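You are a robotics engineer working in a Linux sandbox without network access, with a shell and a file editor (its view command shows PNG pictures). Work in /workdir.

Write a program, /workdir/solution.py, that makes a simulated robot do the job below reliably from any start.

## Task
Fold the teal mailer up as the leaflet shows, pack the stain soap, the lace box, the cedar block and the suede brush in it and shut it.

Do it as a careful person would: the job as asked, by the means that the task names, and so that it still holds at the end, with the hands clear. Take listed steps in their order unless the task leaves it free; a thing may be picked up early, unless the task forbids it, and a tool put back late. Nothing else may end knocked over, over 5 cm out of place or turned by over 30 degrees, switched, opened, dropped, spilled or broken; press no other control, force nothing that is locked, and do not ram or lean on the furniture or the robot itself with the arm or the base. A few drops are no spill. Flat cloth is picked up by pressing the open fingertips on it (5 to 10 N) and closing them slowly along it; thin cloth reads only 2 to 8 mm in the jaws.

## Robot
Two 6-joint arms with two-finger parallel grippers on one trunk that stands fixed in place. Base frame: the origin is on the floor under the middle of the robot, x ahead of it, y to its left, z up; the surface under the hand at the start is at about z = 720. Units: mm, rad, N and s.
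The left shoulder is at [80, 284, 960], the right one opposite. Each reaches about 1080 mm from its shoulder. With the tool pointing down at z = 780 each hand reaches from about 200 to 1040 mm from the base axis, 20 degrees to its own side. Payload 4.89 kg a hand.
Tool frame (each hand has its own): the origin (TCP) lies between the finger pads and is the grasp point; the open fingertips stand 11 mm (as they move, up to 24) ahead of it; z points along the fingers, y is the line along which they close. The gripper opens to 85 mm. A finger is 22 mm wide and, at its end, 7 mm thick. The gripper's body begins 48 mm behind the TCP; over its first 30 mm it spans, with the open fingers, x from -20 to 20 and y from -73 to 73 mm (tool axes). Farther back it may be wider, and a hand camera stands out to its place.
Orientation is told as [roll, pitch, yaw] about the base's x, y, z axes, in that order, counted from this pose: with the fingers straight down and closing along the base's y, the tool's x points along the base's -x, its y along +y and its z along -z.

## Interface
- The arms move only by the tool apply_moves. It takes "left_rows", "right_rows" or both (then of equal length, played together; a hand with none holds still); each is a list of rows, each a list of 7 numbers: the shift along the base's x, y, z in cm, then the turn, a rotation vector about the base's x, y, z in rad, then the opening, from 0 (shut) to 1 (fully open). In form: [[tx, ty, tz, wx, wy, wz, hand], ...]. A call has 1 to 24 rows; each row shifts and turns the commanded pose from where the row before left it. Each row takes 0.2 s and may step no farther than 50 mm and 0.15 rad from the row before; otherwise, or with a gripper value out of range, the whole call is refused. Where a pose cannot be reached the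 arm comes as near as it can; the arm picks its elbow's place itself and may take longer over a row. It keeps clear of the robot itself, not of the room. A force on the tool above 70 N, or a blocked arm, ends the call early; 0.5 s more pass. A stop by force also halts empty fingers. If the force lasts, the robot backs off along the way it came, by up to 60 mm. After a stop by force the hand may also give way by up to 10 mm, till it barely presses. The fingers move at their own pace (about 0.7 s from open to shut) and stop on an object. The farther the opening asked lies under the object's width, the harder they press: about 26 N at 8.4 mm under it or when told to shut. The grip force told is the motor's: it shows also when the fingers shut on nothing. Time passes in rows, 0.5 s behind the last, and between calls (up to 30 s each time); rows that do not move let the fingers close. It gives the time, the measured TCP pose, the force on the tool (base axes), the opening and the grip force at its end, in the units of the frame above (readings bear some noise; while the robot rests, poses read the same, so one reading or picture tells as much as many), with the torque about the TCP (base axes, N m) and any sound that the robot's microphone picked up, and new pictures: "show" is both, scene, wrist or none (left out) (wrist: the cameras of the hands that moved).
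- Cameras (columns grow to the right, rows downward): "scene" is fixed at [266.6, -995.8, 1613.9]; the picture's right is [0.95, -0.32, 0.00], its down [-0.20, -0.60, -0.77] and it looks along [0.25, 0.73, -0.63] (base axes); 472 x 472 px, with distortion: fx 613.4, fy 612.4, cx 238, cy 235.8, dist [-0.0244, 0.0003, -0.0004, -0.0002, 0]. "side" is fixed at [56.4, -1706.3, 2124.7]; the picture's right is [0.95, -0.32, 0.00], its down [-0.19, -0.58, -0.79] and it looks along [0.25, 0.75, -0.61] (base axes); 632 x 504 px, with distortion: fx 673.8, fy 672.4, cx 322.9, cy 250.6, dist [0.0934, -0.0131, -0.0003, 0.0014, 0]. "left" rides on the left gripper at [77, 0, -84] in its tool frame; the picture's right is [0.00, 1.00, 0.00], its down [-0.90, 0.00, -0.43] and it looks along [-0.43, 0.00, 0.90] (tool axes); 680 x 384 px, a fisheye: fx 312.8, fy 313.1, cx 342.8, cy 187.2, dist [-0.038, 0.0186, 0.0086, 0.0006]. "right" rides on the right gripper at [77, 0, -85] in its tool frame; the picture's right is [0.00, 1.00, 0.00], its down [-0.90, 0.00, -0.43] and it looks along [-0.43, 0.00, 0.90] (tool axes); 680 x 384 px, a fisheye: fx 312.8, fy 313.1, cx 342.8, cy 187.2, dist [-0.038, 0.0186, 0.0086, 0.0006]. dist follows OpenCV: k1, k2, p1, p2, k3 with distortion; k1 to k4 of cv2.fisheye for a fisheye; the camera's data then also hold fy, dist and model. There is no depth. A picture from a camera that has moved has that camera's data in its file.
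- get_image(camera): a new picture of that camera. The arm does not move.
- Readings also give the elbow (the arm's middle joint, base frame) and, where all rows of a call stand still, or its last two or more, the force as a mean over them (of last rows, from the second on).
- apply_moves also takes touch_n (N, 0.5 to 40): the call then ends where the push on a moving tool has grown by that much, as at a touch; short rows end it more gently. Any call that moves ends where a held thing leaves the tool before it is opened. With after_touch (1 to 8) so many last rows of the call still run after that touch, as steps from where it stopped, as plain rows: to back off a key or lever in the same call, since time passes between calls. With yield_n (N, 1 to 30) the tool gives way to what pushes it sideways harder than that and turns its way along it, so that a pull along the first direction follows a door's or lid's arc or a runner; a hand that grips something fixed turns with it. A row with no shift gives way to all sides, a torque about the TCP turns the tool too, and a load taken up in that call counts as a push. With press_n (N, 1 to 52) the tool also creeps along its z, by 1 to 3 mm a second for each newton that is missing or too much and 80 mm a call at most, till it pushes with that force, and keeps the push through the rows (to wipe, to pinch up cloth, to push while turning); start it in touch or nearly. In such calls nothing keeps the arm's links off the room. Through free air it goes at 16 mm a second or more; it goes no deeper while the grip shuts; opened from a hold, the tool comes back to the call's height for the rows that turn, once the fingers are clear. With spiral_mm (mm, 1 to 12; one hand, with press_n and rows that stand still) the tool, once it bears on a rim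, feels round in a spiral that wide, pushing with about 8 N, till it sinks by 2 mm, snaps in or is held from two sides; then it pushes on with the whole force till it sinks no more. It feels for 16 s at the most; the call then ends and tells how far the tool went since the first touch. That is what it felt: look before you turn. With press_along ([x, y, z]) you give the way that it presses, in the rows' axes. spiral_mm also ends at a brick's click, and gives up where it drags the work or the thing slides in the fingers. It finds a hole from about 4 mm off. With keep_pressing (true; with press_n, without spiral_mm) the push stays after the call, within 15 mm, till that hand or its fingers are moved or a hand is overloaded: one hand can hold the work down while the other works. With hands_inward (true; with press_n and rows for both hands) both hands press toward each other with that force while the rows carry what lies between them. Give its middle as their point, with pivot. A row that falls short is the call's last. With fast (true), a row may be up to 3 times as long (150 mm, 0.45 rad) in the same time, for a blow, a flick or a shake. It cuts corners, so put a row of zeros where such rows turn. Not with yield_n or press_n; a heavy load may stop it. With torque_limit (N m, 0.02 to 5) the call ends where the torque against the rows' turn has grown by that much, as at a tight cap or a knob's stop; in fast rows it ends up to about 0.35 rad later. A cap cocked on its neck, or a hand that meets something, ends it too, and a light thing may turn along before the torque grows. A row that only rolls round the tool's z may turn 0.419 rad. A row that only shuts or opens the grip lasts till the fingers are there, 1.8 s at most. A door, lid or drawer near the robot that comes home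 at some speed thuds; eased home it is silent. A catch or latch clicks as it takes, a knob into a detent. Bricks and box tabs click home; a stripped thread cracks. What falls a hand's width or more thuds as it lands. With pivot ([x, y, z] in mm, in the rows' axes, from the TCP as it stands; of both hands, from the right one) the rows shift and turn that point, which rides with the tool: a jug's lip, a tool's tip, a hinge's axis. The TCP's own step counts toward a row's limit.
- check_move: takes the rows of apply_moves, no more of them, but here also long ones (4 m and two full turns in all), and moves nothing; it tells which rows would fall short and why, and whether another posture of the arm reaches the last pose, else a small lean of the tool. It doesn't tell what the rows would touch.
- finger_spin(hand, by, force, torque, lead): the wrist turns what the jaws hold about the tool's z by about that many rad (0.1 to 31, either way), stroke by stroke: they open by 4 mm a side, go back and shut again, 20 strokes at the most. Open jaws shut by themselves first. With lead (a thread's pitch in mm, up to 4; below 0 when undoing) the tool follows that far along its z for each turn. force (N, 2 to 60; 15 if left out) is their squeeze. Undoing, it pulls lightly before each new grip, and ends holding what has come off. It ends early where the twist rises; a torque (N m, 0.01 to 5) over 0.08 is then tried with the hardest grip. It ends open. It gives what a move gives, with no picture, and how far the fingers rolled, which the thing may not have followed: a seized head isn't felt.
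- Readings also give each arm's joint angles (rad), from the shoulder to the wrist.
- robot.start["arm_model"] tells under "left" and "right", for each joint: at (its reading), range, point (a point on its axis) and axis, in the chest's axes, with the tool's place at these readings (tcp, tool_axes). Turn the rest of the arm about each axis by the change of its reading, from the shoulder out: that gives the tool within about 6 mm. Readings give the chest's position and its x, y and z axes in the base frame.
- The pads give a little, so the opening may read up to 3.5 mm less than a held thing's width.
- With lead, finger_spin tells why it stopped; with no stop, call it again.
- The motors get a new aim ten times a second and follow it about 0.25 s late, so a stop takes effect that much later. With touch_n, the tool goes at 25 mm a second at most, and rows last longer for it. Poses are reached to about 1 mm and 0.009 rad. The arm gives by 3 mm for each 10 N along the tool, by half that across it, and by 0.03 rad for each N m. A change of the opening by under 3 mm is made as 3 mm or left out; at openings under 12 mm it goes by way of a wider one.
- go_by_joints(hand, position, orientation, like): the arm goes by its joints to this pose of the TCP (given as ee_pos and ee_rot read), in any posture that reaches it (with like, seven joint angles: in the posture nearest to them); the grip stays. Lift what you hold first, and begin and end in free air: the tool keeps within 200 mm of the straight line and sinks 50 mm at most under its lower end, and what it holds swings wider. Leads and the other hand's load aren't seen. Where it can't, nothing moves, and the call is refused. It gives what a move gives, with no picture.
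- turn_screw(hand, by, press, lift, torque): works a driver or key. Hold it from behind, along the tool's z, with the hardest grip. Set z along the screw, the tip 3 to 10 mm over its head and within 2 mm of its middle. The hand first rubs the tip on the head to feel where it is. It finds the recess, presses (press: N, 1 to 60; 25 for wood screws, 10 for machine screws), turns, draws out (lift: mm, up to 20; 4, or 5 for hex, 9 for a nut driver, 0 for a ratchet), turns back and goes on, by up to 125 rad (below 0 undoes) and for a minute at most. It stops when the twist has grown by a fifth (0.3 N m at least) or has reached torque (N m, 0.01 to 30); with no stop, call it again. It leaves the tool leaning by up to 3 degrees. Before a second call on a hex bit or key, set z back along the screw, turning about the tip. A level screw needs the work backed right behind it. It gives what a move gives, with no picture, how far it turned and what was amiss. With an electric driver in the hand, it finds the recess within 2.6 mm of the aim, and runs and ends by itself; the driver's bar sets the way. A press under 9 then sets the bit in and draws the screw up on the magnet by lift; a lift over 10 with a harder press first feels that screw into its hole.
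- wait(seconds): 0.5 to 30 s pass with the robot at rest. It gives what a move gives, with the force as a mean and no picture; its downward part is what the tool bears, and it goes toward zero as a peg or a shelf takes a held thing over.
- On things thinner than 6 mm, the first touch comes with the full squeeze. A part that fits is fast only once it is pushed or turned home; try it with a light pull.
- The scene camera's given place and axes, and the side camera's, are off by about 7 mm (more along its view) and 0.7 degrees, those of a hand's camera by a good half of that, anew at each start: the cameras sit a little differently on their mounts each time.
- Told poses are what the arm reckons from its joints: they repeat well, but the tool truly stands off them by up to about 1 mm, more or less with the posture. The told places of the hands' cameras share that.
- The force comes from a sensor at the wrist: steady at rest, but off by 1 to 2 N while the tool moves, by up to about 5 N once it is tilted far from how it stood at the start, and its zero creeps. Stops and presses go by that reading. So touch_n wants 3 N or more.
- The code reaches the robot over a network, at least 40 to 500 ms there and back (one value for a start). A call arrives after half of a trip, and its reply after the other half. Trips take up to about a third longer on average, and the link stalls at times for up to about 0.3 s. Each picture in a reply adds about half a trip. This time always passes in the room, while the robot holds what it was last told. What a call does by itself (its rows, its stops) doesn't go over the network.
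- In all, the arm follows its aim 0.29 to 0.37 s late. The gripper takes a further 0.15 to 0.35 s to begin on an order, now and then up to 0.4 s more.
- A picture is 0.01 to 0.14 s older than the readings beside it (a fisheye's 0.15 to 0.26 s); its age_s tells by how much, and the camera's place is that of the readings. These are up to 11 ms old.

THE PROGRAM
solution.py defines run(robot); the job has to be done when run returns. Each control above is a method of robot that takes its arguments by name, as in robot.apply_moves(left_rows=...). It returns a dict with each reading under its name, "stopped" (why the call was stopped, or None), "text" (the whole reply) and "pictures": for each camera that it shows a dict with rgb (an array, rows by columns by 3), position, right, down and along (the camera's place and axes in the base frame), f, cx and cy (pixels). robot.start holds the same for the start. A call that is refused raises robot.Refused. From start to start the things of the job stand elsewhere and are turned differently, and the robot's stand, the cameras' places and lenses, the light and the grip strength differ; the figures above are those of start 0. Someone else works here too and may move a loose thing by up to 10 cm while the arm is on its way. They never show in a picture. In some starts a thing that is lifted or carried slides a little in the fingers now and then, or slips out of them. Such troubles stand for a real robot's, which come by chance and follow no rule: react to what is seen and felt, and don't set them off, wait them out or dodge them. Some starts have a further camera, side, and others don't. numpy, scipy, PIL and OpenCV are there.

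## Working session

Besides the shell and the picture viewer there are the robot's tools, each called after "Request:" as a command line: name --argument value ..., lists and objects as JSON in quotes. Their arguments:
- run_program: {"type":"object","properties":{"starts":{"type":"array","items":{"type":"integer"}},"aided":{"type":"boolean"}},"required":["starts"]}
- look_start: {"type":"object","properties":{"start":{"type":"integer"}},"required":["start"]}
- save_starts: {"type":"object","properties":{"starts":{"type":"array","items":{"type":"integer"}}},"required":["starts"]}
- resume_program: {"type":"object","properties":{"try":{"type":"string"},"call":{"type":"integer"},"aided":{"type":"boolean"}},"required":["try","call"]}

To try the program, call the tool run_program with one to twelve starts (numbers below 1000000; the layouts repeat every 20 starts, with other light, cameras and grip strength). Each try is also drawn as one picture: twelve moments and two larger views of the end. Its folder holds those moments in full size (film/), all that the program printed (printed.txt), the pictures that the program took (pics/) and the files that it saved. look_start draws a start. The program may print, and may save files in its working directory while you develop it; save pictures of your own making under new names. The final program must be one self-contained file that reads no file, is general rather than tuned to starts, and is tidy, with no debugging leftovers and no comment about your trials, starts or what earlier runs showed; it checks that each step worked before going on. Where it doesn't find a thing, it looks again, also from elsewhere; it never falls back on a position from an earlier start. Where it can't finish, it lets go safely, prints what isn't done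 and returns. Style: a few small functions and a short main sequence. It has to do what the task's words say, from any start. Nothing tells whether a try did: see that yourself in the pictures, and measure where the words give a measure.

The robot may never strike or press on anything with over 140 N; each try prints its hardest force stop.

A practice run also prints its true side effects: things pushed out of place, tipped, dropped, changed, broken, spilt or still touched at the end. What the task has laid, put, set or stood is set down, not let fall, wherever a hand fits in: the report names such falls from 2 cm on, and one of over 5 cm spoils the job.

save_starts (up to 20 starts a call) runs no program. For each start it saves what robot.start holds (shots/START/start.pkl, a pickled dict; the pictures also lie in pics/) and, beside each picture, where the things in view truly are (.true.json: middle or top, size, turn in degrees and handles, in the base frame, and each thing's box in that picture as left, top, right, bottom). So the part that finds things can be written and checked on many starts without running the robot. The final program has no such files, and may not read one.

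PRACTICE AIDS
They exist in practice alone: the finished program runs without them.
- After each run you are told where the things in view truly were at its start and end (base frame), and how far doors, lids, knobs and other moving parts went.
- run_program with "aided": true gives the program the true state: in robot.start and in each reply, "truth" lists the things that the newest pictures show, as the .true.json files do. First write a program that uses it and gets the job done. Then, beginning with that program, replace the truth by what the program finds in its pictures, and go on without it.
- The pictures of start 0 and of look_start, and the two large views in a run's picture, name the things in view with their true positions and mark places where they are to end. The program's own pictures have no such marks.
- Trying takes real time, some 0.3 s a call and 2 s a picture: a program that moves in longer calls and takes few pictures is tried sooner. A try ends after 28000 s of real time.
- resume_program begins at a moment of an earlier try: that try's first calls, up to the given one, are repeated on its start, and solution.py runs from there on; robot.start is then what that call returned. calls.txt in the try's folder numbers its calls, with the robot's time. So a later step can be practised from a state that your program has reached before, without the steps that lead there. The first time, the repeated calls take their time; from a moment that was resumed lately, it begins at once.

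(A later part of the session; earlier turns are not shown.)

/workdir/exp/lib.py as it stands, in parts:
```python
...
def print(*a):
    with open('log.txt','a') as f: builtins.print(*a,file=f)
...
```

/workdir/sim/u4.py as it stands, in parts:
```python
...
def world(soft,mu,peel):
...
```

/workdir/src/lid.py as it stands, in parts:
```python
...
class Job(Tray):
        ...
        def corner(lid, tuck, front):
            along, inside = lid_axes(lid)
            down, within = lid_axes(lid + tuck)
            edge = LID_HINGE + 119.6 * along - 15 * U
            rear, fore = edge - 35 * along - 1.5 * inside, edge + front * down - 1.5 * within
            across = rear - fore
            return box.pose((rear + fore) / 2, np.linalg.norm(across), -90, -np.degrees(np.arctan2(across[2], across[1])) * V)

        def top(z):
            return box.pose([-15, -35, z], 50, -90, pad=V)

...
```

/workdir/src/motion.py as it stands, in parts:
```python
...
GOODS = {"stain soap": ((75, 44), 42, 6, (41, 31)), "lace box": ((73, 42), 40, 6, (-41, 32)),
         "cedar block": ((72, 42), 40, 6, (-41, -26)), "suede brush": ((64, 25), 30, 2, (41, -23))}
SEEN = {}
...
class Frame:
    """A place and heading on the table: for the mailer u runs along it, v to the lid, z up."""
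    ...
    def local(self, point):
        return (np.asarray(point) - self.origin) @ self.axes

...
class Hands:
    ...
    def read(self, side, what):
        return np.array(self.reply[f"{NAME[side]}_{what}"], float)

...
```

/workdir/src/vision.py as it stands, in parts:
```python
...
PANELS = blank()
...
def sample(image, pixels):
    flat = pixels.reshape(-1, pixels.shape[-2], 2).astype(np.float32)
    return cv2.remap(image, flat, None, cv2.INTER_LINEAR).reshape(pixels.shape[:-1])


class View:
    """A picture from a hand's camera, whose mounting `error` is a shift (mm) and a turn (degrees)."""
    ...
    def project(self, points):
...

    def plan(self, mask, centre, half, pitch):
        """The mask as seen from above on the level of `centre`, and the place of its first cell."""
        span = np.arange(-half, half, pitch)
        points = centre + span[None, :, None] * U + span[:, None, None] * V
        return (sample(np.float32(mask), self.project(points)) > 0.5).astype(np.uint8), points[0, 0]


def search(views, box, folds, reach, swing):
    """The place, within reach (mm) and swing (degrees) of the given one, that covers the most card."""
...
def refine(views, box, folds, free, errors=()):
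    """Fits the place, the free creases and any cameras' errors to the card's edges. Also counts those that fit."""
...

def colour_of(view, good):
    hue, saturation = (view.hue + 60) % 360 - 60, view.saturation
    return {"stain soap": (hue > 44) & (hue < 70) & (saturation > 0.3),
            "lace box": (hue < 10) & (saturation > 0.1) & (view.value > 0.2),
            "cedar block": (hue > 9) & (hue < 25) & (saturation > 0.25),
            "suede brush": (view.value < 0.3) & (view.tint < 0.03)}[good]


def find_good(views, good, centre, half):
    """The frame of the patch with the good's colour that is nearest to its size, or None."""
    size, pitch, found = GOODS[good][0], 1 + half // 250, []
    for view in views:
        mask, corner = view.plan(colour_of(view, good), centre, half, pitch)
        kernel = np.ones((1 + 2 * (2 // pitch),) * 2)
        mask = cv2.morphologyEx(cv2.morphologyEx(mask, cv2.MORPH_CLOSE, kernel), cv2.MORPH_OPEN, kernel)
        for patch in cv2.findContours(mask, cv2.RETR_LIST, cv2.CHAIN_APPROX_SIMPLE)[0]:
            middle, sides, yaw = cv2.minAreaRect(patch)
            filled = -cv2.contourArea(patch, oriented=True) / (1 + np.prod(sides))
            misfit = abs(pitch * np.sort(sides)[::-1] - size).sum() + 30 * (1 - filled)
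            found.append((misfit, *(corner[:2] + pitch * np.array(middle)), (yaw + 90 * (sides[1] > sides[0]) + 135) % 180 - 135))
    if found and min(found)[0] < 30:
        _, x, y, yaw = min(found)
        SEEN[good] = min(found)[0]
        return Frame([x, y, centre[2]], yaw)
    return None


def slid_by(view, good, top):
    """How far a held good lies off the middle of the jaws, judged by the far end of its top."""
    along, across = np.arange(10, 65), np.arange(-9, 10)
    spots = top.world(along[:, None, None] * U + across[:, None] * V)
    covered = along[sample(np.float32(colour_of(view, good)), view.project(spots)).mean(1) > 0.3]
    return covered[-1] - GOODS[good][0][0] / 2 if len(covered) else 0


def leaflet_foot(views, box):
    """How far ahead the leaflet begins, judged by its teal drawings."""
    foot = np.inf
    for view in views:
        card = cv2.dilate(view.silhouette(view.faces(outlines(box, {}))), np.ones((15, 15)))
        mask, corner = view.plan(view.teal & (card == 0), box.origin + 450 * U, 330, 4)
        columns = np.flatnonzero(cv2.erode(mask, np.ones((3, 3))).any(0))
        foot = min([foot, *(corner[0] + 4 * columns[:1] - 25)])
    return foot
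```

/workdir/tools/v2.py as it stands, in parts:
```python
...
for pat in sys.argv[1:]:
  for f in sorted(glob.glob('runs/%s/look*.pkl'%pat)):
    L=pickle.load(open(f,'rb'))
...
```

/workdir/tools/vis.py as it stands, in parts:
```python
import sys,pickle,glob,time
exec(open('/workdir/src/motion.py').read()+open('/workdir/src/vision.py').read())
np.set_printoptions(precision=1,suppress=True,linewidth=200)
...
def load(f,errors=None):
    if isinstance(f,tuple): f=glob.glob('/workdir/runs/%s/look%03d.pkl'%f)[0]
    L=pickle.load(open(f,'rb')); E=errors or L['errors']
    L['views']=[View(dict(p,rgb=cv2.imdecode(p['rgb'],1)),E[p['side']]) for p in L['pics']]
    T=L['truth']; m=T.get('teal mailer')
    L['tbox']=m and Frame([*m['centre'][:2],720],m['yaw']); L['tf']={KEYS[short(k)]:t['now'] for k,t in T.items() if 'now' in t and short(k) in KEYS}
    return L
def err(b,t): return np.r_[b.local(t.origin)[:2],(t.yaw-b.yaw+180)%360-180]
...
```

```bash
cd /workdir && cat > tools/g3.py <<'EOF'
exec(open('/workdir/tools/vis.py').read())
S=[(n,View(c,e),T) for n,c,e,T in pickle.load(open('out/brush.pkl','rb'))]
def feat(v,mode):
    cool=(v.hue>150)&(v.hue<205)&(v.saturation>0.45)
    red=((v.hue<12)|(v.hue>330))&(v.saturation>0.55)
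    val=np.where(cool|red,0.6,v.value).astype(np.float32)
    b=cv2.morphologyEx(val,cv2.MORPH_CLOSE,np.ones((61,61))); dark=np.clip((0.6-val/(b+1e-3))/0.3,0,1)
    wood=(v.hue>20)&(v.hue<50)&(v.saturation>0.15)
    if mode==0: return dark,dark,dark
    if mode==1: return dark,1-wood*(1-dark),dark
    if mode==2: return dark,np.maximum(dark,0.6*~wood),np.maximum(dark,0.3*~wood)
    if mode in (3,4,5):
        val=v.value
        b=cv2.morphologyEx(val,cv2.MORPH_CLOSE,np.ones((61,61))); 
        near=cv2.morphologyEx(np.uint8(v.warm),cv2.MORPH_CLOSE,np.ones((41,41)))
        if mode==3: d=dark*near; return d,d,d
        if mode==4: d=dark*near; return d,np.maximum(d,0.5*~wood),d
def scores(v,F,size,centre,half):
    pitch=1+half//250; span=np.arange(-half,half,pitch); pts=centre+span[None,:,None]*U+span[:,None,None]*V
    px=v.project(pts); plan=np.dstack([sample(np.float32(f),px) for f in F]); l,w=[2*int(s/pitch/2)+1 for s in size]; t=2*int(2/pitch)+1; n=len(span); out=[]
    for yaw in range(-135,45,5):
        M=cv2.getRotationMatrix2D((n/2,n/2),yaw,1); R=cv2.split(cv2.warpAffine(plan,M,(n,n)))
        e,s=cv2.blur(R[1],(t,w)),cv2.blur(R[2],(l,t))
        sc=cv2.blur(R[0],(l,w))-np.max([np.roll(e,k*((l+t+2)//2),1) for k in(-1,1)]+[np.roll(s,k*((w+t+4)//2),0) for k in(-1,1)],0)
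        out.append(cv2.warpAffine(sc,M,(n,n),flags=cv2.WARP_INVERSE_MAP|cv2.INTER_LINEAR))
    out=np.array(out); return out.max(0),out.argmax(0)*5-135,pts
for mode in map(int,sys.argv[1:]):
  rows=[]
  for n,v,T in S:
    c=np.array([*T['centre'][:2],T['centre'][2]+8]); p=v.project(c); d=np.linalg.norm(c-v.camera['position'])
    if not(30<p[0]<650 and 30<p[1]<230) or d>700 or 'right' in n or T['centre'][2]<735 and d>400: continue
    sc,yaw,pts=scores(v,feat(v,mode),(62,23),c+[7,-9,0],150 if d<300 else 400)
    near=np.linalg.norm(pts-c,axis=2)<25; i=np.unravel_index(np.where(near,sc,-9).argmax(),sc.shape); j=np.unravel_index(np.where(near,-9,sc).argmax(),sc.shape)
    rows.append((sc[i],sc[j],n,d,(pts[i]-c)[:2],(yaw[i]-T['yaw']+90)%180-90,(pts[j]-c)[:2]))
  a=np.array([r[:2] for r in rows]); print('mode',mode,len(rows),'true',np.percentile(a[:,0]*100,[0,5,25,50]),'false',np.percentile(a[:,1]*100,[50,75,95,100]),'lost',(a[:,0]<a[:,1]).sum())
  for r in sorted(rows,key=lambda r:r[0]-r[1])[:7]: print('   %.2f %.2f %s d=%.0f'%r[:4],*r[4:])
EOF
time python3 tools/g3.py 0 1 2 3 4
```

```text
mode 0 76 true [45.1 54.4 71.3 81.4] false [44.8 51.8 67.8 82.2] lost 4
   0.56 0.77 038_start14 020 d=237 [-1. -1.] -5.0 [ 113. -123.]
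   0.45 0.49 039_start18 024 d=171 [-4.  2.] 6.0 [ -88. -109.]
   0.67 0.71 038_start14 014 d=189 [-2. -1.] -1.0 [-103. -112.]
   0.65 0.67 039_start9 000 d=527 [-3. -1.] 1.0 [219. 311.]
   0.87 0.82 035_start1 000 d=519 [-5.  1.] -1.0 [ 355. -395.]
   0.59 0.53 039_start16 026 d=170 [-3.  2.] 6.0 [-135.   -3.]
   0.54 0.47 039_start7 050 d=251 [-2. -2.] 3.0 [121. -83.]
mode 1 76 true [-3.   1.8 45.7 74.4] false [36.7 45.9 59.2 79.7] lost 19
   0.09 0.52 shot9left d=338 [  7. -23.] 56.0 [267. 309.]
   0.02 0.33 039_start4 030 d=254 [ 21. -13.] 87.0 [-110.  -61.]
   0.05 0.37 039_start7 040 d=252 [ 20. -14.] 78.0 [-110.  -62.]
   -0.01 0.29 039_start7 045 d=252 [ -4. -18.] -87.0 [-108.  -63.]
   0.02 0.32 039_start7 054 d=252 [ 21. -11.] -87.0 [-109.  -63.]
   -0.03 0.27 039_start7 050 d=251 [ -4. -21.] -87.0 [-108.  -63.]
   0.01 0.28 039_start16 031 d=255 [21. 13.] 86.0 [-116.  -57.]
mode 2 76 true [20.4 30.  52.3 75.4] false [35.9 41.8 53.8 63.8] lost 13
   0.20 0.29 039_start18 038 d=248 [-1.  2.] -7.0 [-115.  -57.]
   0.29 0.37 shot9left d=338 [-1. -3.] 1.0 [269. 311.]
   0.30 0.36 039_start7 040 d=252 [ 1. -3.] 3.0 [-111.  -62.]
   0.32 0.38 038_start14 020 d=237 [1. 1.] -5.0 [-119.  -83.]
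   0.26 0.32 039_start0 000 d=586 [-3.  1.] 1.0 [107. 375.]
   0.30 0.35 039_start7 045 d=252 [-1. -3.] -2.0 [-110.  -66.]
   0.45 0.49 039_start18 024 d=171 [-4.  2.] 6.0 [ -88. -109.]
mode 3 76 true [45.1 53.5 71.3 81.4] false [47.6 57.7 65.1 77.7] lost 4
   0.45 0.66 039_start18 024 d=171 [-4.  2.] 6.0 [ 146. -101.]
   0.72 0.78 039_start18 016 d=274 [-7. -1.] 1.0 [-120. -111.]
   0.49 0.54 039_start18 036 d=156 [0. 2.] -14.0 [-33. -58.]
   0.67 0.71 038_start14 014 d=189 [-2. -1.] -1.0 [-103. -112.]
   0.59 0.53 039_start16 026 d=170 [-3.  2.] 6.0 [-135.   -3.]
   0.54 0.48 039_start0 000 d=586 [-3.  1.] 1.0 [ 91. 359.]
   0.63 0.55 039_start18 037 d=159 [-1.  3.] -4.0 [60. -9.]
mode 4 76 true [22.3 37.3 58.5 76.5] false [41.  49.6 62.1 65.5] lost 7
   0.52 0.66 039_start18 016 d=274 [-6. -1.] 11.0 [-116. -113.]
   0.22 0.33 039_start18 038 d=248 [-1.  3.] -7.0 [-99. -38.]
   0.52 0.61 039_start18 020 d=212 [-8.  2.] -9.0 [ 103. -110.]
   0.38 0.44 shot9left d=338 [-1. -3.] 1.0 [267.   9.]
   0.45 0.50 039_start18 024 d=171 [-4.  2.] 6.0 [ -93. -106.]
   0.38 0.40 038_start14 019 d=155 [0. 1.] -1.0 [ 65. -43.]
   0.33 0.33 039_start0 000 d=586 [-5.  1.] 1.0 [ 97. 367.]
real	0m32.299s
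user	0m36.248s
sys	0m2.313s
```

```bash
cd /workdir && python3 - <<'EOF'
s=open('src/vision.py').read()
a=s.index('def colour_of'); b=s.index('def slid_by')
s=s[:a]+'''def colour_of(view, good):
    """How much each pixel looks like the good's top. The brush is known by bristles darker than all around."""
    hue, saturation = (view.hue + 60) % 360 - 60, view.saturation
    if good == "suede brush":
        value = np.where((abs(hue - 178) < 28) & (saturation > 0.45) | (abs(hue + 9) < 21) & (saturation > 0.55), 0.6, view.value)
        return np.clip(2 - value / (0.3 * cv2.morphologyEx(value, cv2.MORPH_CLOSE, np.ones((61, 61))) + 1e-3), 0, 1)
    return {"stain soap": (hue > 44) & (hue < 70) & (saturation > 0.3),
            "lace box": (hue < 10) & (saturation > 0.1) & (view.value > 0.2),
            "cedar block": (hue > 9) & (hue < 25) & (saturation > 0.25)}[good]


def find_good(views, good, centre, half):
    """The frame, within `half` mm of the centre, of an oblong of the good's colour and size, or None."""
    pitch, found = 1 + half // 250, []
    length, width, rim = [2 * int(size / pitch / 2) + 1 for size in (*GOODS[good][0], 4)]
    for view in views:
        plan = view.plan(colour_of(view, good), centre, half + 40, pitch)
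        span = pitch * np.arange(len(plan)) - half - 40
        away = np.hypot(span, span[:, None]) / half
        for yaw in range(-135, 45, 3):
            turned = cv2.warpAffine(plan, cv2.getRotationMatrix2D((len(plan) / 2,) * 2, yaw, 1), plan.shape)
            ends, flanks = cv2.blur(turned, (rim, width)), cv2.blur(turned, (length, rim))
            beside = [np.roll(strip, way * ((size + rim) // 2 + 1), axis) for way in (-1, 1)
                      for strip, size, axis in ((ends, length, 1), (flanks, width, 0))]
            score = (cv2.blur(turned, (length, width)) - np.max(beside, 0) - 0.15 * away ** 2) * (away < 1)
            row, column = np.unravel_index(score.argmax(), score.shape)
            found.append((score.max(), yaw, span[column], span[row]))
    score, yaw, u, v = max(found)
    SEEN[good] = 100 * score
    return Frame(Frame(centre, yaw).world([u, v, 0]), yaw) if score > 0.35 else None


'''+s[b:]
s=s.replace('''        """The mask as seen from above on the level of `centre`, and the place of its first cell."""
        span = np.arange(-half, half, pitch)
        points = centre + span[None, :, None] * U + span[:, None, None] * V
        return (sample(np.float32(mask), self.project(points)) > 0.5).astype(np.uint8), points[0, 0]
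''','''        """The image as seen from above on the level of `centre`: x runs along its rows."""
        span = np.arange(-half, half, pitch)
        return sample(np.float32(image), self.project(centre + span[:, None] * U + span[:, None, None] * V))
''').replace('def plan(self, mask,','def plan(self, image,')
s=s.replace('''        mask, corner = view.plan(view.teal & (card == 0), box.origin + 450 * U, 330, 4)
        columns = np.flatnonzero(cv2.erode(mask, np.ones((3, 3))).any(0))
        foot = min([foot, *(corner[0] + 4 * columns[:1] - 25)])''','''        plan = view.plan(view.teal & (card == 0), box.origin + 450 * U, 330, 4)
        columns = np.flatnonzero(cv2.erode(plan, np.ones((3, 3))).max(0) > 0.5)
        foot = min([foot, *(box.origin[0] + 95 + 4 * columns[:1])])''')
open('src/vision.py','w').write(s)
EOF
cat > tools/g4.py <<'EOF'
exec(open('/workdir/tools/vis.py').read())
R={}
for f in sorted(glob.glob('runs/%s/look*.pkl'%sys.argv[1])):
    L=pickle.load(open(f,'rb'))
    if L['tag'] not in('good','survey'): continue
    L=load(f); n=f[5:-4].replace('/look',' ')
    for g in ([L['good']] if L['tag']=='good' else GOODS):
        c,h=(L['centre'],L['half']) if L['tag']=='good' else (np.array([560,300,746]),400)
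        if h==140: h=125
        t=time.time(); F=find_good(L['views'],g,c,h); T=L['truth'].get(g)
        there=T and np.linalg.norm(np.array(T['centre'][:2])-c[:2])<h
        e=F and T and np.r_[F.local(T['centre'])[:2],(F.yaw-T['yaw']+90)%180-90]
        if there and F and abs(e).max()<12: R.setdefault((g,h),[]).append([SEEN[g],*e])
        else: print(n,g,h,'there' if there else 'absent','%.0f'%SEEN[g],e,'%.1fs'%(time.time()-t))
for k,a in sorted(R.items()):
    a=np.array(a); print(k,len(a),'score',np.percentile(a[:,0],[0,50]),'mean',a[:,1:].mean(0),'max',abs(a[:,1:]).max(0))
EOF
time python3 tools/g4.py '03[5-9]*'
```

```text
035_start6 000 stain soap 400 there 43 [  4.   8. -19.] 0.3s
035_start6 000 suede brush 400 there 74 [13.6  1.6 -7. ] 0.3s
039_start16 000 cedar block 400 there 65 [-20.3  16.5   9. ] 0.3s
039_start18 025 cedar block 110 absent 1 None 0.1s
039_start18 026 cedar block 110 absent 0 None 0.1s
039_start18 027 cedar block 110 absent 1 None 0.1s
039_start18 036 suede brush 125 there 45 [ 8.1 -0.7 15. ] 0.1s
039_start18 037 suede brush 125 there 57 [  2.    0.1 -12. ] 0.1s
039_start18 038 suede brush 110 there 49 [ -2.8   0.2 -12. ] 0.1s
039_start7 022 lace box 110 absent -0 None 0.1s
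039_start7 023 lace box 110 absent -0 None 0.1s
039_start7 024 lace box 110 absent -0 None 0.1s
039_start7 041 suede brush 400 there 32 None 0.3s
039_start7 043 suede brush 125 absent 13 None 0.1s
039_start7 044 suede brush 125 absent 13 None 0.1s
039_start7 046 suede brush 400 there 33 None 0.3s
039_start7 048 suede brush 125 absent 5 None 0.1s
039_start7 049 suede brush 125 absent 9 None 0.1s
039_start7 051 suede brush 400 there 33 None 0.3s
039_start7 053 suede brush 125 absent 22 None 0.1s
('cedar block', 110) 5 score [82.1 83.7] mean [-2.  -0.5  0. ] max [2.9 1.6 1. ]
('cedar block', 125) 18 score [83.  88.5] mean [ 1.7  0.6 -0.2] max [6.4 1.9 2. ]
('cedar block', 400) 15 score [81.5 88.6] mean [ 0.3  3.  -0.3] max [10.1  7.7  4. ]
('lace box', 110) 5 score [79.4 81.8] mean [-2.4  1.8  1. ] max [3.6 2.4 2. ]
('lace box', 125) 21 score [68.1 84.9] mean [0.3 1.  0.5] max [3.  5.9 4. ]
('lace box', 400) 16 score [82.9 89. ] mean [-0.   3.4 -0.4] max [ 8.  10.4  7. ]
('stain soap', 110) 5 score [87.3 91.9] mean [-1.6  1.3 -0.2] max [3.2 2.2 2. ]
('stain soap', 125) 15 score [63. 89.] mean [-0.7  0.   0.2] max [1.9 0.9 2. ]
('stain soap', 400) 14 score [82.9 88.7] mean [1.2 1.1 0.4] max [10.9  8.3  5. ]
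('suede brush', 110) 7 score [51.1 53.3] mean [-1.1  1.4 -1.9] max [2.4 2.6 9. ]
('suede brush', 125) 14 score [63.4 73.8] mean [-1.3  1.3 -1.1] max [3.4 2.5 4. ]
('suede brush', 400) 14 score [60.4 73.6] mean [ 3.5  3.1 -0.1] max [11.3 11.7  4. ]
real	0m26.318s
user	0m29.717s
sys	0m3.297s
```

```bash
cd /workdir && for sz in "62, 22" "60, 20"; do sed -i -E "s/\"suede brush\": \(\([0-9]+, [0-9]+\)/\"suede brush\": (($sz)/" src/motion.py; echo $sz; python3 tools/g4.py '03[5-9]*' | grep suede; done
```

```text
62, 22
035_start6 000 suede brush 400 there 69 [13.1  0.6 -4. ] 0.2s
039_start16 000 suede brush 400 there 63 [-22.1  11.1  -3. ] 0.3s
039_start18 036 suede brush 125 there 47 [  2.4   2.  -18. ] 0.1s
039_start18 038 suede brush 110 there 46 [ -3.3  -0.2 -15. ] 0.1s
039_start7 043 suede brush 125 absent 14 None 0.1s
039_start7 044 suede brush 125 absent 13 None 0.1s
039_start7 046 suede brush 400 there 28 None 0.3s
039_start7 048 suede brush 125 absent 7 None 0.1s
039_start7 049 suede brush 125 absent 8 None 0.1s
039_start7 051 suede brush 400 there 32 None 0.3s
039_start7 053 suede brush 125 absent 24 None 0.1s
('suede brush', 110) 7 score [44.2 51.4] mean [-0.9  0.3 -1. ] max [2.3 2.7 9. ]
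('suede brush', 125) 15 score [62.4 81.5] mean [-0.1  1.  -0.8] max [3.2 2.5 6. ]
('suede brush', 400) 14 score [38.9 79.9] mean [ 1.3  2.8 -0.1] max [ 9.9 10.   4. ]
60, 20
035_start6 000 suede brush 400 there 69 [13.1  0.6 -4. ] 0.2s
039_start16 000 suede brush 400 there 63 [-22.1  11.1  -3. ] 0.2s
039_start18 036 suede brush 125 there 50 [  3.5   1.9 -15. ] 0.1s
039_start7 043 suede brush 125 absent 16 None 0.1s
039_start7 044 suede brush 125 absent 14 None 0.1s
039_start7 046 suede brush 400 there 28 None 0.2s
039_start7 048 suede brush 125 absent 8 None 0.1s
039_start7 049 suede brush 125 absent 10 None 0.1s
039_start7 051 suede brush 400 there 32 None 0.2s
039_start7 053 suede brush 125 absent 27 None 0.1s
('suede brush', 110) 8 score [36.4 49.4] mean [-0.9  0.  -1.6] max [4.2 2.1 9. ]
('suede brush', 125) 15 score [68.1 88.1] mean [0.6 0.8 0.4] max [4.3 2.4 2. ]
('suede brush', 400) 14 score [38.9 79.9] mean [ 1.3  2.8 -0.1] max [ 9.9 10.   4. ]
```

```bash
cd /workdir && cat > tools/s1.py <<'EOF'
exec(open('/workdir/tools/vis.py').read())
F0=dict.fromkeys(PANELS,0)
for f in sorted(glob.glob('runs/03[5-9]*/look*.pkl')):
    L=pickle.load(open(f,'rb'))
    if L['tag']!='survey': continue
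    L=load(f,{-1:np.zeros(6),1:np.zeros(6)}); V_=L['views']; t=time.time(); s=f[5:-4]+' true %s %.0f'%(L['tbox'].origin[:2],L['tbox'].yaw)
    for yaw in -180,-90,0,90:
        b=search(V_,Frame([500,-70,720],yaw),F0,280,45); b,_,n=refine(V_,b,F0,[]); s+=' | %d %s'%(n,err(b,L['tbox']).round().astype(int))
    print(s,'%.1fs'%(time.time()-t))
EOF
python3 tools/s1.py | sed 's/  */ /g'
```

```text
035_start1/look000 true [ 377. -123.] -70 | 57 [ 43 94 122] | 418 [1 4 0] | 79 [ -47 100 -126] | 76 [ -46 99 -126] 1.8s
035_start14/look000 true [484. 30.] -177 | 439 [-1 -2 1] | 61 [ -51 103 -124] | 63 [ -50 103 -124] | 76 [ 57 109 127] 1.8s
035_start15/look000 true [ 406. -113.] 147 | 283 [-5 -4 0] | 49 [ -54 104 -125] | 54 [ 64 66 101] | 54 [ 64 66 101] 1.7s
035_start2/look000 true [ 335. -191.] -124 | 278 [0 2 0] | 281 [0 2 0] | 59 [ -53 96 -125] | 43 [ 43 93 121] 1.8s
035_start4/look000 true [430. -71.] -84 | 62 [ 47 93 124] | 448 [-2 5 0] | 65 [ -46 103 -125] | 65 [ -46 103 -125] 1.7s
035_start6/look000 true [ 641. -176.] -93 | 75 [ 50 103 126] | 374 [-2 2 0] | 78 [ -47 105 -126] | 73 [ 50 103 127] 1.7s
039_start0/look000 true [ 518. -115.] -133 | 404 [2 3 0] | 404 [2 3 0] | 82 [ -50 100 -126] | 77 [ 50 105 126] 1.8s
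039_start11/look000 true [416. -31.] -115 | 71 [ 51 111 127] | 457 [ 4 -3 0] | 65 [ -54 95 -123] | 71 [ 51 111 127] 1.7s
039_start11/look001 true [416. -31.] -115 | 106 [ 49 105 124] | 771 [ 4 -3 0] | 113 [ -51 94 -122] | 106 [ 49 105 124] 3.2s
039_start16/look000 true [565. 46.] -81 | 81 [ 51 95 125] | 297 [-4 2 0] | 76 [ -44 104 -126] | 71 [ -44 101 -125] 1.8s
039_start18/look000 true [ 341. -113.] -116 | 56 [ 54 94 123] | 258 [-1 -1 0] | 70 [ -49 105 -125] | 56 [ 54 94 123] 1.7s
039_start2/look000 true [ 335. -191.] -124 | 291 [0 2 0] | 292 [0 2 0] | 58 [ -52 94 -125] | 56 [ 49 104 125] 1.8s
039_start4/look000 true [430. -71.] -84 | 70 [ 48 95 124] | 446 [-1 4 0] | 63 [ -46 100 -125] | 63 [ -46 100 -125] 1.8s
039_start7/look000 true [464. 8.] -87 | 68 [ 45 96 123] | 342 [ 2 -2 0] | 79 [ -53 102 -126] | 79 [ -53 102 -126] 1.8s
039_start9/look000 true [ 348. -114.] -76 | 69 [ 56 101 126] | 412 [-2 1 0] | 64 [ -48 104 -125] | 64 [ -48 104 -125] 1.8s
```

```bash
cd /workdir && sed -i -E "s/\"suede brush\": \(\([0-9]+, [0-9]+\)/\"suede brush\": ((62, 22)/" src/motion.py; for r in 035 039; do for D in runs/${r}_start*; do echo "== $D"; awk '/look#/ && /FW=/{print; if ($0 ~ /FW=[78]/) exit} /pushed|peeled|FAILED|gauged/{print}' $D/log.txt | head -12 | sed 's/\[ */[/g; s/  */ /g; s/\. / /g; s/cams.*//' | cut -c1-170; done; done
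```

```text
== runs/035_start1
gauged#1 t=8 n=1590 at [377 -124] -70 err [-0.7 0.1] -0.4 
 pushed low -1.0 t=27 |l [-21 -129 0] F[-2 -15 1] g0 |r [-10 39 7] F[0 -3 43] g21 
 peeled t=33 |l [-21 -137 36] F[-1 0 0] g0 |r [-9 38 7] F[0 -2 42] g21 24:14 55:22
look#2 t=58 n=454 at [378 -124] -70 err [0.7 0.3] -0.1 moved [1 -1] FW=79/79
== runs/035_start14
gauged#1 t=10 n=1602 at [483 30] -177 err [-1 -0.1] 0.4 
 pushed low -0.7 t=30 |l [-20 -131 0] F[1 -16 3] g0 |r [-11 38 7] F[7 4 44] g22 
 peeled t=38 |l [-21 -135 36] F[1 1 0] g0 |r [-11 38 7] F[7 4 45] g22 24:18 55:19
look#2 t=65 n=499 at [483 27] -178 err [-2.2 -0.4] -0.3 moved [0 2] FW=80/80
== runs/035_start15
gauged#1 t=9 n=1426 at [405 -115] -213 err [0.5 -1.7] 0.2 
 pushed low -0.5 t=26 |l [-21 -131 0] F[1 -17 2] g0 |r [-11 38 7] F[4 3 45] g21 
 peeled t=32 |l [-21 -135 36] F[0 0 0] g0 |r [-11 38 7] F[4 4 45] g22 24:20 55:21
look#2 t=58 n=528 at [406 -116] -214 err [-0 -0.5] -0.4 moved [-1 1] FW=82/80
== runs/035_start2
gauged#1 t=11 n=1596 at [334 -192] -124 err [-0.8 0.1] -0.2 
 pushed low -0.3 t=31 |l [-20 -129 0] F[0 -15 3] g0 |r [-10 39 7] F[1 -6 42] g21 
 peeled t=38 |l [-21 -137 35] F[0 0 0] g0 |r [-10 38 7] F[1 -3 42] g21 24:16 55:23
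look#2 t=65 n=485 at [335 -194] -124 err [-0.7 1.3] 0.0 moved [1 0] FW=80/81
== runs/035_start4
gauged#1 t=7 n=1528 at [430 -71] -84 err [-0.2 0.4] -0.2 
 pushed low -3.0 t=26 |l [-21 -128 -3] F[-1 -17 3] g0 |r [-10 40 7] F[2 -4 41] g21 
 peeled t=32 |l [-21 -139 35] F[0 0 1] g0 |r [-8 38 7] F[5 -1 40] g21 24:14 55:10
look#2 t=57 n=521 at [434 -74] -84 err [0.5 0.7] 0.3 moved [3 1] FW=81/77
== runs/035_start6
gauged#1 t=7 n=1519 at [640 -175] -92 err [0.7 1.3] -1.0 
 pushed low -0.9 t=28 |l [-21 -127 0] F[-2 -14 3] g0 |r [-10 40 7] F[0 -5 43] g21 
 FAILED the panel slipped off the fingers t=33 |l [-22 -120 19] F[0 0 0] g0 |r [-9 38 6] F[0 -4 40] g23 24:0
look#2 t=39 n=560 at [644 -176] -92 err [1 2.] -0.6 moved [0 1] FW=-0/0
 pushed low -1.0 t=62 |l [-21 -126 0] F[0 -16 4] g0 |r [-9 41 7] F[0 -4 42] g21 
 peeled t=68 |l [-22 -139 35] F[0 0 0] g0 |r [-8 38 7] F[2 -2 42] g21 24:14 55:19
look#3 t=93 n=660 at [648 -179] -93 err [0.7 2.6] -1.0 moved [3 -1] FW=79/79
== runs/039_start0
gauged#1 t=13 n=1591 at [518 -116] -133 err [-0.8 -0.2] -0.5 
 pushed low -0.6 t=32 |l [-20 -130 0] F[-1 -15 4] g0 |r [-11 39 7] F[6 -4 41] g22 
 peeled t=39 |l [-21 -138 38] F[-1 -1 -1] g0 |r [-11 39 7] F[7 0 42] g22 24:15 55:23
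look#2 t=64 n=443 at [519 -119] -133 err [-2 0.7] -0.3 moved [1 2] FW=80/80
== runs/039_start11
gauged#2 t=14 n=258 at [538 -24] -241 err [52.2 110.4] 126.5 
 pushed low -0.4 t=33 |l [-20 -125 0] F[3 -15 3] g0 |r [-10 37 7] F[4 8 43] g22 
 FAILED the panel slipped off the fingers t=38 |l [-21 -105 33] F[0 0 0] g0 |r [-10 31 7] F[4 7 43] g22 24:16 55:0
look#3 t=46 n=79 at [540 -28] -241 err [53.3 111 ] 126.4 moved [-4 -7] FW=-38/-0
 pushed low -0.6 t=64 |l [-20 -126 1] F[2 -16 2] g0 |r [-10 38 7] F[4 9 42] g21 
 peeled t=70 |l [-20 -142 38] F[-1 1 0] g0 |r [-10 32 7] F[5 8 42] g21 24:9 55:5
look#4 t=96 n=82 at [540 -29] -241 err [53.4 110.7] 126.0 moved [-1 -5] FW=-39/-0
 pushed low -0.6 t=120 |l [-22 -100 0] F[0 -2 3] g0 |r [-10 38 7] F[4 8 44] g21 
 FAILED the fingers missed the panel's edge t=120 |l [-22 -100 0] F[0 -2 3] g0 |r [-10 38 7] F[4 8 44] g21 
look#5 t=127 n=86 at [541 -32] -241 err [53.8 111.1] 125.3 moved [-3 0] FW=-39/-0
 pushed low -0.6 t=150 |l [-21 -99 0] F[0 -1 1] g0 |r [-10 37 7] F[4 5 43] g21 
 FAILED the fingers missed the panel's edge t=150 |l [-21 -99 0] F[0 -1 1] g0 |r [-10 37 7] F[4 5 43] g21 
== runs/039_start16
gauged#1 t=14 n=1602 at [565 46] -81 err [0.2 -0.4] 0.1 
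 pushed low -0.6 t=40 |l [-21 -127 0] F[-2 -15 3] g0 |r [-10 41 7] F[2 -5 41] g21 
 FAILED the panel slipped off the fingers t=43 |l [-21 -120 19] F[0 0 0] g0 |r [-9 38 7] F[3 -2 40] g21 24:-0
look#2 t=50 n=549 at [569 44] -82 err [1.5 0.5] -0.4 moved [2 0] FW=-0/0
 pushed low -0.6 t=76 |l [-22 -127 0] F[-1 -16 2] g0 |r [-9 41 7] F[1 -4 43] g21 
 FAILED the panel slipped off the fingers t=81 |l [-21 -104 38] F[0 0 0] g0 |r [-9 38 7] F[2 -3 42] g21 24:14 55:0
look#3 t=88 n=541 at [573 42] -82 err [1.1 0.6] 0.2 moved [3 -1] FW=3/3
 pushed low -0.5 t=112 |l [-21 -127 0] F[0 -16 2] g0 |r [-10 41 7] F[3 -4 42] g22 
 peeled t=120 |l [-20 -139 39] F[0 0 0] g0 |r [-10 38 7] F[3 -3 42] g22 24:11 55:8
look#4 t=149 n=447 at [577 40] -82 err [1.6 0.1] -0.5 moved [3 -1] FW=80/80
== runs/039_start18
gauged#1 t=11 n=1471 at [341 -112] -116 err [0.9 0.6] 0.2 
 pushed low -0.7 t=28 |l [-21 -129 0] F[0 -16 2] g0 |r [-11 39 7] F[2 -3 43] g22 
 peeled t=33 |l [-21 -139 39] F[0 0 1] g0 |r [-10 37 7] F[2 -1 43] g21 24:16 55:7
look#2 t=60 n=431 at [342 -115] -117 err [-0.1 1.2] -0.4 moved [2 0] FW=80/80
== runs/039_start2
gauged#1 t=16 n=1520 at [335 -192] -124 err [-0.9 -0.1] -0.2 
 pushed low -0.5 t=37 |l [-21 -130 0] F[0 -15 2] g0 |r [-10 38 7] F[1 -6 42] g21 
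 FAILED the panel slipped off the fingers t=42 |l [-21 -103 42] F[0 0 0] g0 |r [-10 39 7] F[2 -2 42] g21 24:14 55:-0
look#2 t=50 n=520 at [336 -194] -124 err [-0.9 0.7] 0.3 moved [1 1] FW=5/5
 pushed low -0.2 t=71 |l [-21 -129 0] F[0 -15 2] g0 |r [-10 38 7] F[2 -6 43] g21 
 peeled t=79 |l [-20 -138 38] F[0 0 1] g0 |r [-10 36 7] F[1 -5 43] g20 24:12 55:8
look#3 t=107 n=471 at [337 -197] -124 err [-1 0.8] 0.4 moved [2 0] FW=80/81
== runs/039_start4
gauged#1 t=11 n=1513 at [430 -71] -84 err [0.2 -0.2] -0.1 
 pushed low -3.0 t=30 |l [-22 -129 -3] F[-1 -17 5] g0 |r [-9 40 7] F[2 -3 41] g21 
 peeled t=36 |l [-21 -140 39] F[-1 0 1] g0 |r [-8 38 7] F[4 -1 41] g21 24:15 55:10
look#2 t=63 n=462 at [433 -73] -84 err [0.8 0.4] 0.4 moved [3 1] FW=78/78 DRIFT 2.0
== runs/039_start7
gauged#1 t=14 n=1630 at [464 7] -87 err [-0.6 0.1] -0.1 
 pushed low -0.9 t=37 |l [-21 -128 0] F[-3 -14 3] g0 |r [-9 40 7] F[3 -4 45] g22 
 FAILED the panel slipped off the fingers t=40 |l [-20 -124 19] F[0 1 0] g0 |r [-9 37 7] F[1 -3 41] g22 24:-1
look#2 t=46 n=540 at [467 4] -87 err [-0.8 0.2] 0.4 moved [3 -1] FW=1/2
 pushed low -0.6 t=68 |l [-21 -130 0] F[-1 -15 2] g0 |r [-10 39 7] F[1 -5 44] g22 
 peeled t=74 |l [-21 -137 39] F[0 1 0] g0 |r [-10 39 7] F[1 -4 44] g22 24:14 55:20
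look#3 t=103 n=450 at [468 2] -87 err [-1.2 1 ] 0.5 moved [2 0] FW=79/80
== runs/039_start9
gauged#1 t=11 n=1524 at [348 -113] -76 err [1.1 0.1] 0.0 
 pushed low -1.0 t=27 |l [-22 -130 0] F[2 -16 1] g0 |r [-9 39 7] F[1 -4 45] g22 
 peeled t=33 |l [-22 -137 39] F[0 -1 0] g0 |r [-10 39 7] F[0 -3 45] g22 24:16 55:21
look#2 t=60 n=557 at [348 -115] -76 err [1.3 0.1] 0.3 moved [2 -1] FW=80/80
```

```bash
cd /workdir && W=200 ./lg 039 0 | tail -32; W=200 ./lg 039 9 | tail -14;  G='raised|roll|palm|seat|click' W=170 ./lg 039 '[17]*' | grep -v -E '^ raised.*g85' | head -60
```

```text
 roll t=302 |l [-88 25 35] F[14 2 3] g23 |r [31 -2 7] F[0 -5 41] g22 
 palm t=313 |l [-93 32 18] F[3 4 27] g14 |r [30 0 6] F[-2 -2 42] g24 
 NOTE t=323 heard: click, click
 seat t=323 |l [-96 32 17] F[-8 1 58] g10 |r [30 0 6] F[-1 -1 41] g24 CLICK
look#9 t=334 n=320 at [542 -204] -90 err [-0.9 -0.4] 0.3 moved [1 3] LOW=90/90 LWT=92/84 LIW=88/96
 pushed low -0.6 t=354 |l [-30 -3 7] F[-5 -5 42] g22 |r [223 0 0] F[12 -2 3] g0 
 peeled t=361 |l [-30 -3 7] F[-5 -6 42] g22 |r [238 -1 43] F[-1 0 1] g0 24:14 62:16
 raised t=365 |l [-30 -3 7] F[-3 -5 42] g22 |r [123 25 77] F[1 -1 2] g55 |box [-0.9 0.6] 0.3 LIW=96 LOW=90 LWT=84 RIW=35 ROW=89 RWT=6
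 STOP t=373 stopped in row 3 (left hand): the force on the tool passed its limit at 70 N (the readings
 FAILED stopped in row 3 (left hand): the force on the tool passed its limit a t=375 |l [-30 -1 7] F[-5 -5 46] g22 |r [90 25 32] F[1 2 0] g21 
look#10 t=382 n=274 at [521 -203] -92 err [-1.4 -1.3] -0.1 moved [0 -21] LWT=92/84 ROW=98/? RWT=0/8 RIW=19/77
 raised t=399 |l [-30 -2 7] F[-3 -6 41] g22 |r [122 26 78] F[1 0 0] g55 |box [-1.4 -1.3] -0.1 LIW=96 LOW=90 LWT=84 RIW=88 ROW=58 RWT=8
 roll t=407 |l [-30 -2 7] F[-2 -3 39] g22 |r [97 25 58] F[7 -8 64] g32 
 STOP t=408 stopped in row 5 (right hand): the force on the tool passed its limit at 70 N (the reading
 FAILED stopped in row 5 (right hand): the force on the tool passed its limit t=410 |l [-30 -1 7] F[-6 -4 49] g22 |r [100 26 57] F[0 0 3] g14 
look#11 t=417 n=259 at [522 -195] -93 err [-1.6 1 ] 0.2 moved [-9 0] LWT=92/84 LIW=88/96 ROW=93/? RWT=0/8 RIW=16/77 DRIFT 2.0
 raised t=433 |l [-30 -3 7] F[-3 -5 41] g22 |r [121 24 79] F[1 -1 0] g55 |box [-0.6 1.1] 0.2 LIW=96 LOW=90 LWT=84 RIW=88 ROW=58 RWT=9
 roll t=440 |l [-30 -3 7] F[-2 -3 39] g22 |r [95 23 60] F[4 -7 64] g30 
 STOP t=442 stopped in row 5 (right hand): the force on the tool passed its limit at 70 N (the reading
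 FAILED stopped in row 5 (right hand): the force on the tool passed its limit t=444 |l [-30 -1 7] F[-5 -1 47] g22 |r [97 25 61] F[2 -1 9] g15 
look#12 t=450 n=247 at [524 -189] -94 err [-1.2 0.7] 0.2 moved [-6 2] LWT=92/84 LIW=88/96 ROW=89/? RWT=0/8 RIW=25/77
 raised t=467 |l [-30 -2 7] F[-3 -5 44] g22 |r [122 24 77] F[0 -1 0] g56 |box [-1.2 1.7] 0.2 LIW=96 LOW=90 LWT=84 RIW=89 ROW=58 RWT=9
 roll t=474 |l [-30 -2 7] F[-2 -3 42] g22 |r [96 23 59] F[8 -8 66] g32 
 STOP t=476 stopped in row 4 (right hand): the force on the tool passed its limit at 70 N (the reading
 FAILED stopped in row 4 (right hand): the force on the tool passed its limit t=478 |l [-30 0 7] F[-4 -2 48] g22 |r [98 25 60] F[3 -1 9] g16 
look#13 t=485 n=267 at [526 -184] -95 err [-1 0.5] -0.1 moved [-5 2] LWT=92/83 LIW=88/96 ROW=88/? RWT=0/8 RIW=27/77
 raised t=503 |l [-30 -2 7] F[-4 -7 45] g23 |r [121 25 78] F[0 -2 0] g56 |box [-1.1 1.5] -0.1 LIW=96 LOW=90 LWT=83 RIW=89 ROW=58 RWT=9
 roll t=511 |l [-30 -2 7] F[-3 -4 44] g22 |r [95 26 60] F[3 -7 65] g32 
 STOP t=512 stopped in row 4 (right hand): the force on the tool passed its limit at 70 N (the reading
 FAILED stopped in row 4 (right hand): the force on the tool passed its limit t=514 |l [-29 0 7] F[-4 0 48] g22 |r [96 27 61] F[0 -2 8] g17 
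look#14 t=522 n=276 at [528 -179] -96 err [-1.4 1.3] 0.5 moved [-5 1] LWT=92/83 ROW=79/? RWT=0/8 RIW=41/77
Not finished: the step 'side wall' does not work.
 NOTE t=311 heard: click, click
 palm t=313 |l [-93 32 15] F[1 -4 36] g14 |r [30 -1 7] F[-2 -4 47] g21 
 seat t=315 |l [-96 32 15] F[-7 -5 40] g10 |r [30 -1 7] F[-1 -4 47] g21 
look#9 t=326 n=360 at [471 -145] -90 err [1.1 -0.2] 0.5 moved [1 3] LOW=90/90 LIW=88/88
 pushed low -0.9 t=344 |l [-30 -2 7] F[-3 -8 44] g22 |r [226 0 0] F[13 0 4] g0 
 peeled t=352 |l [-30 -2 7] F[-3 -8 44] g22 |r [238 -1 43] F[0 0 0] g0 24:14 62:12
 raised t=356 |l [-30 -2 7] F[-1 -5 44] g22 |r [122 25 78] F[3 -3 4] g55 |box [2.1 2.8] -1.5 LIW=88 LOW=90 LWT=91 RIW=36 ROW=90 RWT=7
 roll t=364 |l [-30 -2 7] F[-2 -5 44] g22 |r [92 24 35] F[-2 -3 10] g21 
 palm t=370 |l [-30 -1 7] F[0 -3 43] g22 |r [95 31 19] F[-1 2 31] g15 
 NOTE t=378 heard: click, click
 seat t=378 |l [-30 -2 7] F[1 -3 42] g22 |r [98 31 16] F[10 8 68] g10 CLICK
 NOTE t=384 right hand out of reach, approached as far as the arm can: row 4 (row 4: the arm would meet the robot's body; short by 11.0 mm and 0.0 rad)
 NOTE t=386 right hand out of reach, approached as far as the arm can: row 1 (row 1: the arm would meet the robot's body; short by 12.0 mm and 0.0 rad)
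Not finished: a place is out of reach.
== 039_start11
Not finished: the step 'front wall' does not work.
== 039_start16
 raised t=412 |l [-122 25 78] F[0 1 3] g55 |r [30 -2 7] F[1 -6 43] g22 |box [1.4 0.4] -0.4 LIW=36 LOW=89 LWT=6
 roll t=424 |l [-91 25 33] F[6 0 2] g20 |r [30 -1 7] F[-1 -6 48] g22 
 palm t=437 |l [-93 32 18] F[2 0 25] g14 |r [30 0 7] F[-1 -5 48] g22 
 NOTE t=446 heard: click, click
 seat t=446 |l [-96 32 17] F[-4 0 50] g10 |r [30 0 7] F[-1 -5 47] g22 CLICK
 raised t=491 |l [-30 -1 7] F[-5 -4 44] g22 |r [122 25 78] F[1 -1 2] g55 |box [2.6 1.7] -1.5 LIW=93 LOW=90 LWT=86 RIW=36 ROW=90 RWT=7
 roll t=502 |l [-30 0 7] F[-5 -3 46] g22 |r [91 25 35] F[-6 3 2] g22 
 palm t=509 |l [-30 0 7] F[-3 -2 46] g22 |r [95 32 19] F[0 3 26] g15 
 NOTE t=517 heard: click, click
 seat t=517 |l [-30 0 7] F[-4 -2 45] g22 |r [98 31 16] F[8 1 48] g10 CLICK
The mailer is folded, packed and shut.
== 039_start18
 raised t=278 |l [-122 26 78] F[-2 1 2] g55 |r [30 -2 7] F[0 -7 43] g22 |box [1.8 1.8] 0.0 LIW=35 LOW=89 LWT=6
 roll t=285 |l [-87 25 34] F[17 3 2] g23 |r [30 -2 7] F[0 -7 43] g22 
 palm t=295 |l [-93 32 18] F[2 -1 29] g14 |r [30 -1 7] F[0 -4 47] g21 
 NOTE t=302 heard: click, click
 seat t=302 |l [-95 32 16] F[-7 1 55] g10 |r [30 -1 7] F[0 -4 46] g21 CLICK
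 raised t=340 |l [-30 -2 7] F[-3 -5 43] g21 |r [122 24 78] F[2 -2 0] g55 |box [1.2 1.3] -0.7 LIW=98 LOW=90 LWT=81 RIW=35 ROW=90 RWT=6
 roll t=347 |l [-30 -2 7] F[-4 -5 44] g21 |r [90 24 34] F[-10 -2 2] g21 
 palm t=356 |l [-29 -1 7] F[-1 -4 48] g21 |r [94 32 18] F[3 -3 29] g15 
 NOTE t=361 heard: click, click
 seat t=361 |l [-29 -1 7] F[-1 -3 47] g21 |r [97 32 17] F[10 -1 46] g10 CLICK
The mailer is folded, packed and shut.
== 039_start7
 raised t=352 |l [-122 26 78] F[-3 1 2] g55 |r [30 -1 6] F[-2 -6 44] g23 |box [-1.2 1.3] 0.1 LIW=35 LOW=90 LWT=6
 roll t=360 |l [-89 25 35] F[11 1 7] g23 |r [30 -1 6] F[-2 -6 45] g23 
 palm t=372 |l [-94 32 19] F[1 3 30] g15 |r [29 0 7] F[-5 -2 50] g22 
 NOTE t=381 heard: click, click
 seat t=381 |l [-96 31 16] F[-7 4 58] g10 |r [29 0 7] F[-5 -3 50] g22 CLICK
 raised t=423 |l [-30 -2 7] F[-4 -5 44] g22 |r [122 26 78] F[0 -1 2] g55 |box [-1 2.6] -1.2 LIW=96 LOW=90 LWT=83 RIW=37 ROW=89 RWT=6
 roll t=435 |l [-30 -1 7] F[-4 -5 49] g21 |r [91 25 33] F[-9 2 0] g20 
 palm t=446 |l [-29 0 7] F[-4 -3 47] g21 |r [94 31 18] F[-5 0 22] g14 
 NOTE t=454 heard: click, click
 seat t=454 |l [-29 0 7] F[-4 -4 47] g21 |r [97 31 16] F[2 2 49] g10 CLICK
The mailer is folded, packed and shut.
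```

```bash
cd /workdir && cat > tools/g5.py <<'EOF'
exec(open('/workdir/tools/vis.py').read())
for f in sorted(glob.glob('runs/%s/look*.pkl'%sys.argv[1])):
    L=pickle.load(open(f,'rb'))
    if L['tag']!='good' or L['half']!=110: continue
    L=load(f); s=f[5:-4]; b=Frame(*L['box'])
    for g in GOODS:
        F=find_good(L['views'],g,L['centre'],100); T=L['truth'].get(g); there=T and np.linalg.norm(np.array(T['centre'][:2])-L['centre'][:2])<100
        s+=' | %s %.0f'%('IN ' if there else 'out',SEEN[g])+(' %s'%b.local(F.origin)[:2].round() if F and not there else '')
    print(s)
EOF
python3 tools/g5.py '03[5-9]*'
```

```text
038_start14/look008 | IN  87 | out -0 | out -0 | out 13
038_start14/look012 | IN  86 | IN  81 | out 1 | out 17
038_start14/look016 | IN  87 | IN  78 | IN  83 | out 14
038_start14/look020 | IN  81 | IN  78 | IN  84 | IN  55
039_start16/look019 | IN  88 | out -0 | out -0 | out 19
039_start16/look023 | IN  80 | IN  81 | out 3 | out 21
039_start16/look027 | IN  88 | IN  80 | IN  83 | out 20
039_start16/look031 | IN  87 | IN  81 | IN  83 | IN  48
039_start18/look017 | IN  91 | out -0 | out -0 | out 17
039_start18/look021 | IN  76 | IN  82 | out 0 | out 20
039_start18/look025 | IN  84 | IN  82 | out 1 | out 21
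039_start18/look026 | IN  92 | IN  71 | out 0 | out 26
039_start18/look027 | IN  79 | IN  83 | out 1 | out 25
039_start18/look033 | IN  88 | IN  81 | IN  83 | out 20
039_start18/look038 | IN  82 | IN  81 | IN  84 | IN  45
039_start4/look017 | IN  91 | out -0 | out -0 | out 17
039_start4/look022 | IN  79 | IN  81 | out 0 | out 22
039_start4/look026 | IN  83 | IN  79 | IN  82 | out 23
039_start4/look030 | IN  88 | IN  78 | IN  82 | IN  54
039_start7/look018 | IN  92 | out -0 | out -0 | out 17
039_start7/look022 | IN  93 | out -0 | out -0 | out 17
039_start7/look023 | IN  92 | out -0 | out -0 | out 22
039_start7/look024 | IN  91 | out -0 | out -0 | out 24
039_start7/look032 | IN  81 | IN  79 | out 1 | out 23
039_start7/look036 | IN  82 | IN  78 | IN  84 | out 23
039_start7/look040 | IN  89 | IN  79 | IN  84 | IN  52
039_start7/look045 | IN  87 | IN  77 | IN  84 | IN  47
039_start7/look050 | IN  85 | IN  77 | IN  84 | IN  44
039_start7/look054 | IN  78 | IN  78 | IN  84 | IN  51
```

```bash
cd /workdir && cp src/vision.py /tmp/v.py && for sub in 0.4 0.3; do sed "s/(saturation > 0.55), 0.6, view.value/(saturation > 0.55), $sub, view.value/" /tmp/v.py > src/vision.py; echo sub $sub; python3 tools/g5.py '03[5-9]*' | awk -F'|' '{printf "%s;", $5}'; echo; python3 tools/g4.py '03[5-9]*' | grep suede | grep -v absent; done; cp /tmp/v.py src/vision.py
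```

```text
sub 0.4
 out 9; out 14; out 14; IN  52; out 17; out 22; out 21; IN  59; out 18; out 20; out 22; out 13; out 23; out 22; IN  55; out 18; out 21; out 22; IN  57; out 17; out 17; out 27; out 25; out 21; out 22; IN  58; IN  52; IN  50; IN  56;
035_start6 000 suede brush 400 there 69 [13.1  0.6 -4. ] 0.3s
039_start16 000 suede brush 400 there 63 [-22.1  11.1  -3. ] 0.3s
039_start18 036 suede brush 125 there 47 [  2.4   2.  -18. ] 0.1s
039_start7 051 suede brush 400 there 34 None 0.3s
('suede brush', 110) 8 score [50.6 56.3] mean [-0.9 -0.3 -1.6] max [3.1 3.4 6. ]
('suede brush', 125) 15 score [62.4 81.5] mean [-0.1  0.9 -0.8] max [3.2 2.5 6. ]
('suede brush', 400) 15 score [35.8 79.8] mean [ 1.1  2.6 -0.1] max [ 9.9 10.   4. ]
sub 0.3
 out 7; out 12; out 18; IN  52; out 18; out 23; out 21; IN  62; out 17; out 19; out 20; out 14; out 23; out 22; IN  55; out 15; out 20; out 18; IN  57; out 16; out 17; out 27; out 22; out 20; out 19; IN  58; IN  53; IN  51; IN  56;
035_start6 000 suede brush 400 there 69 [13.1  0.6 -4. ] 0.3s
039_start16 000 suede brush 400 there 63 [-22.1  11.1  -3. ] 0.2s
039_start18 036 suede brush 125 there 47 [  2.4   2.  -18. ] 0.1s
039_start7 051 suede brush 400 there 34 None 0.3s
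('suede brush', 110) 8 score [51.9 56.3] mean [-1.  -0.8  0.2] max [3.1 3.4 3. ]
('suede brush', 125) 15 score [62.4 81.5] mean [-0.1  0.9 -0.8] max [3.2 2.5 6. ]
('suede brush', 400) 15 score [35.8 79.8] mean [ 1.   2.6 -0.1] max [ 9.9 10.   4. ]
```

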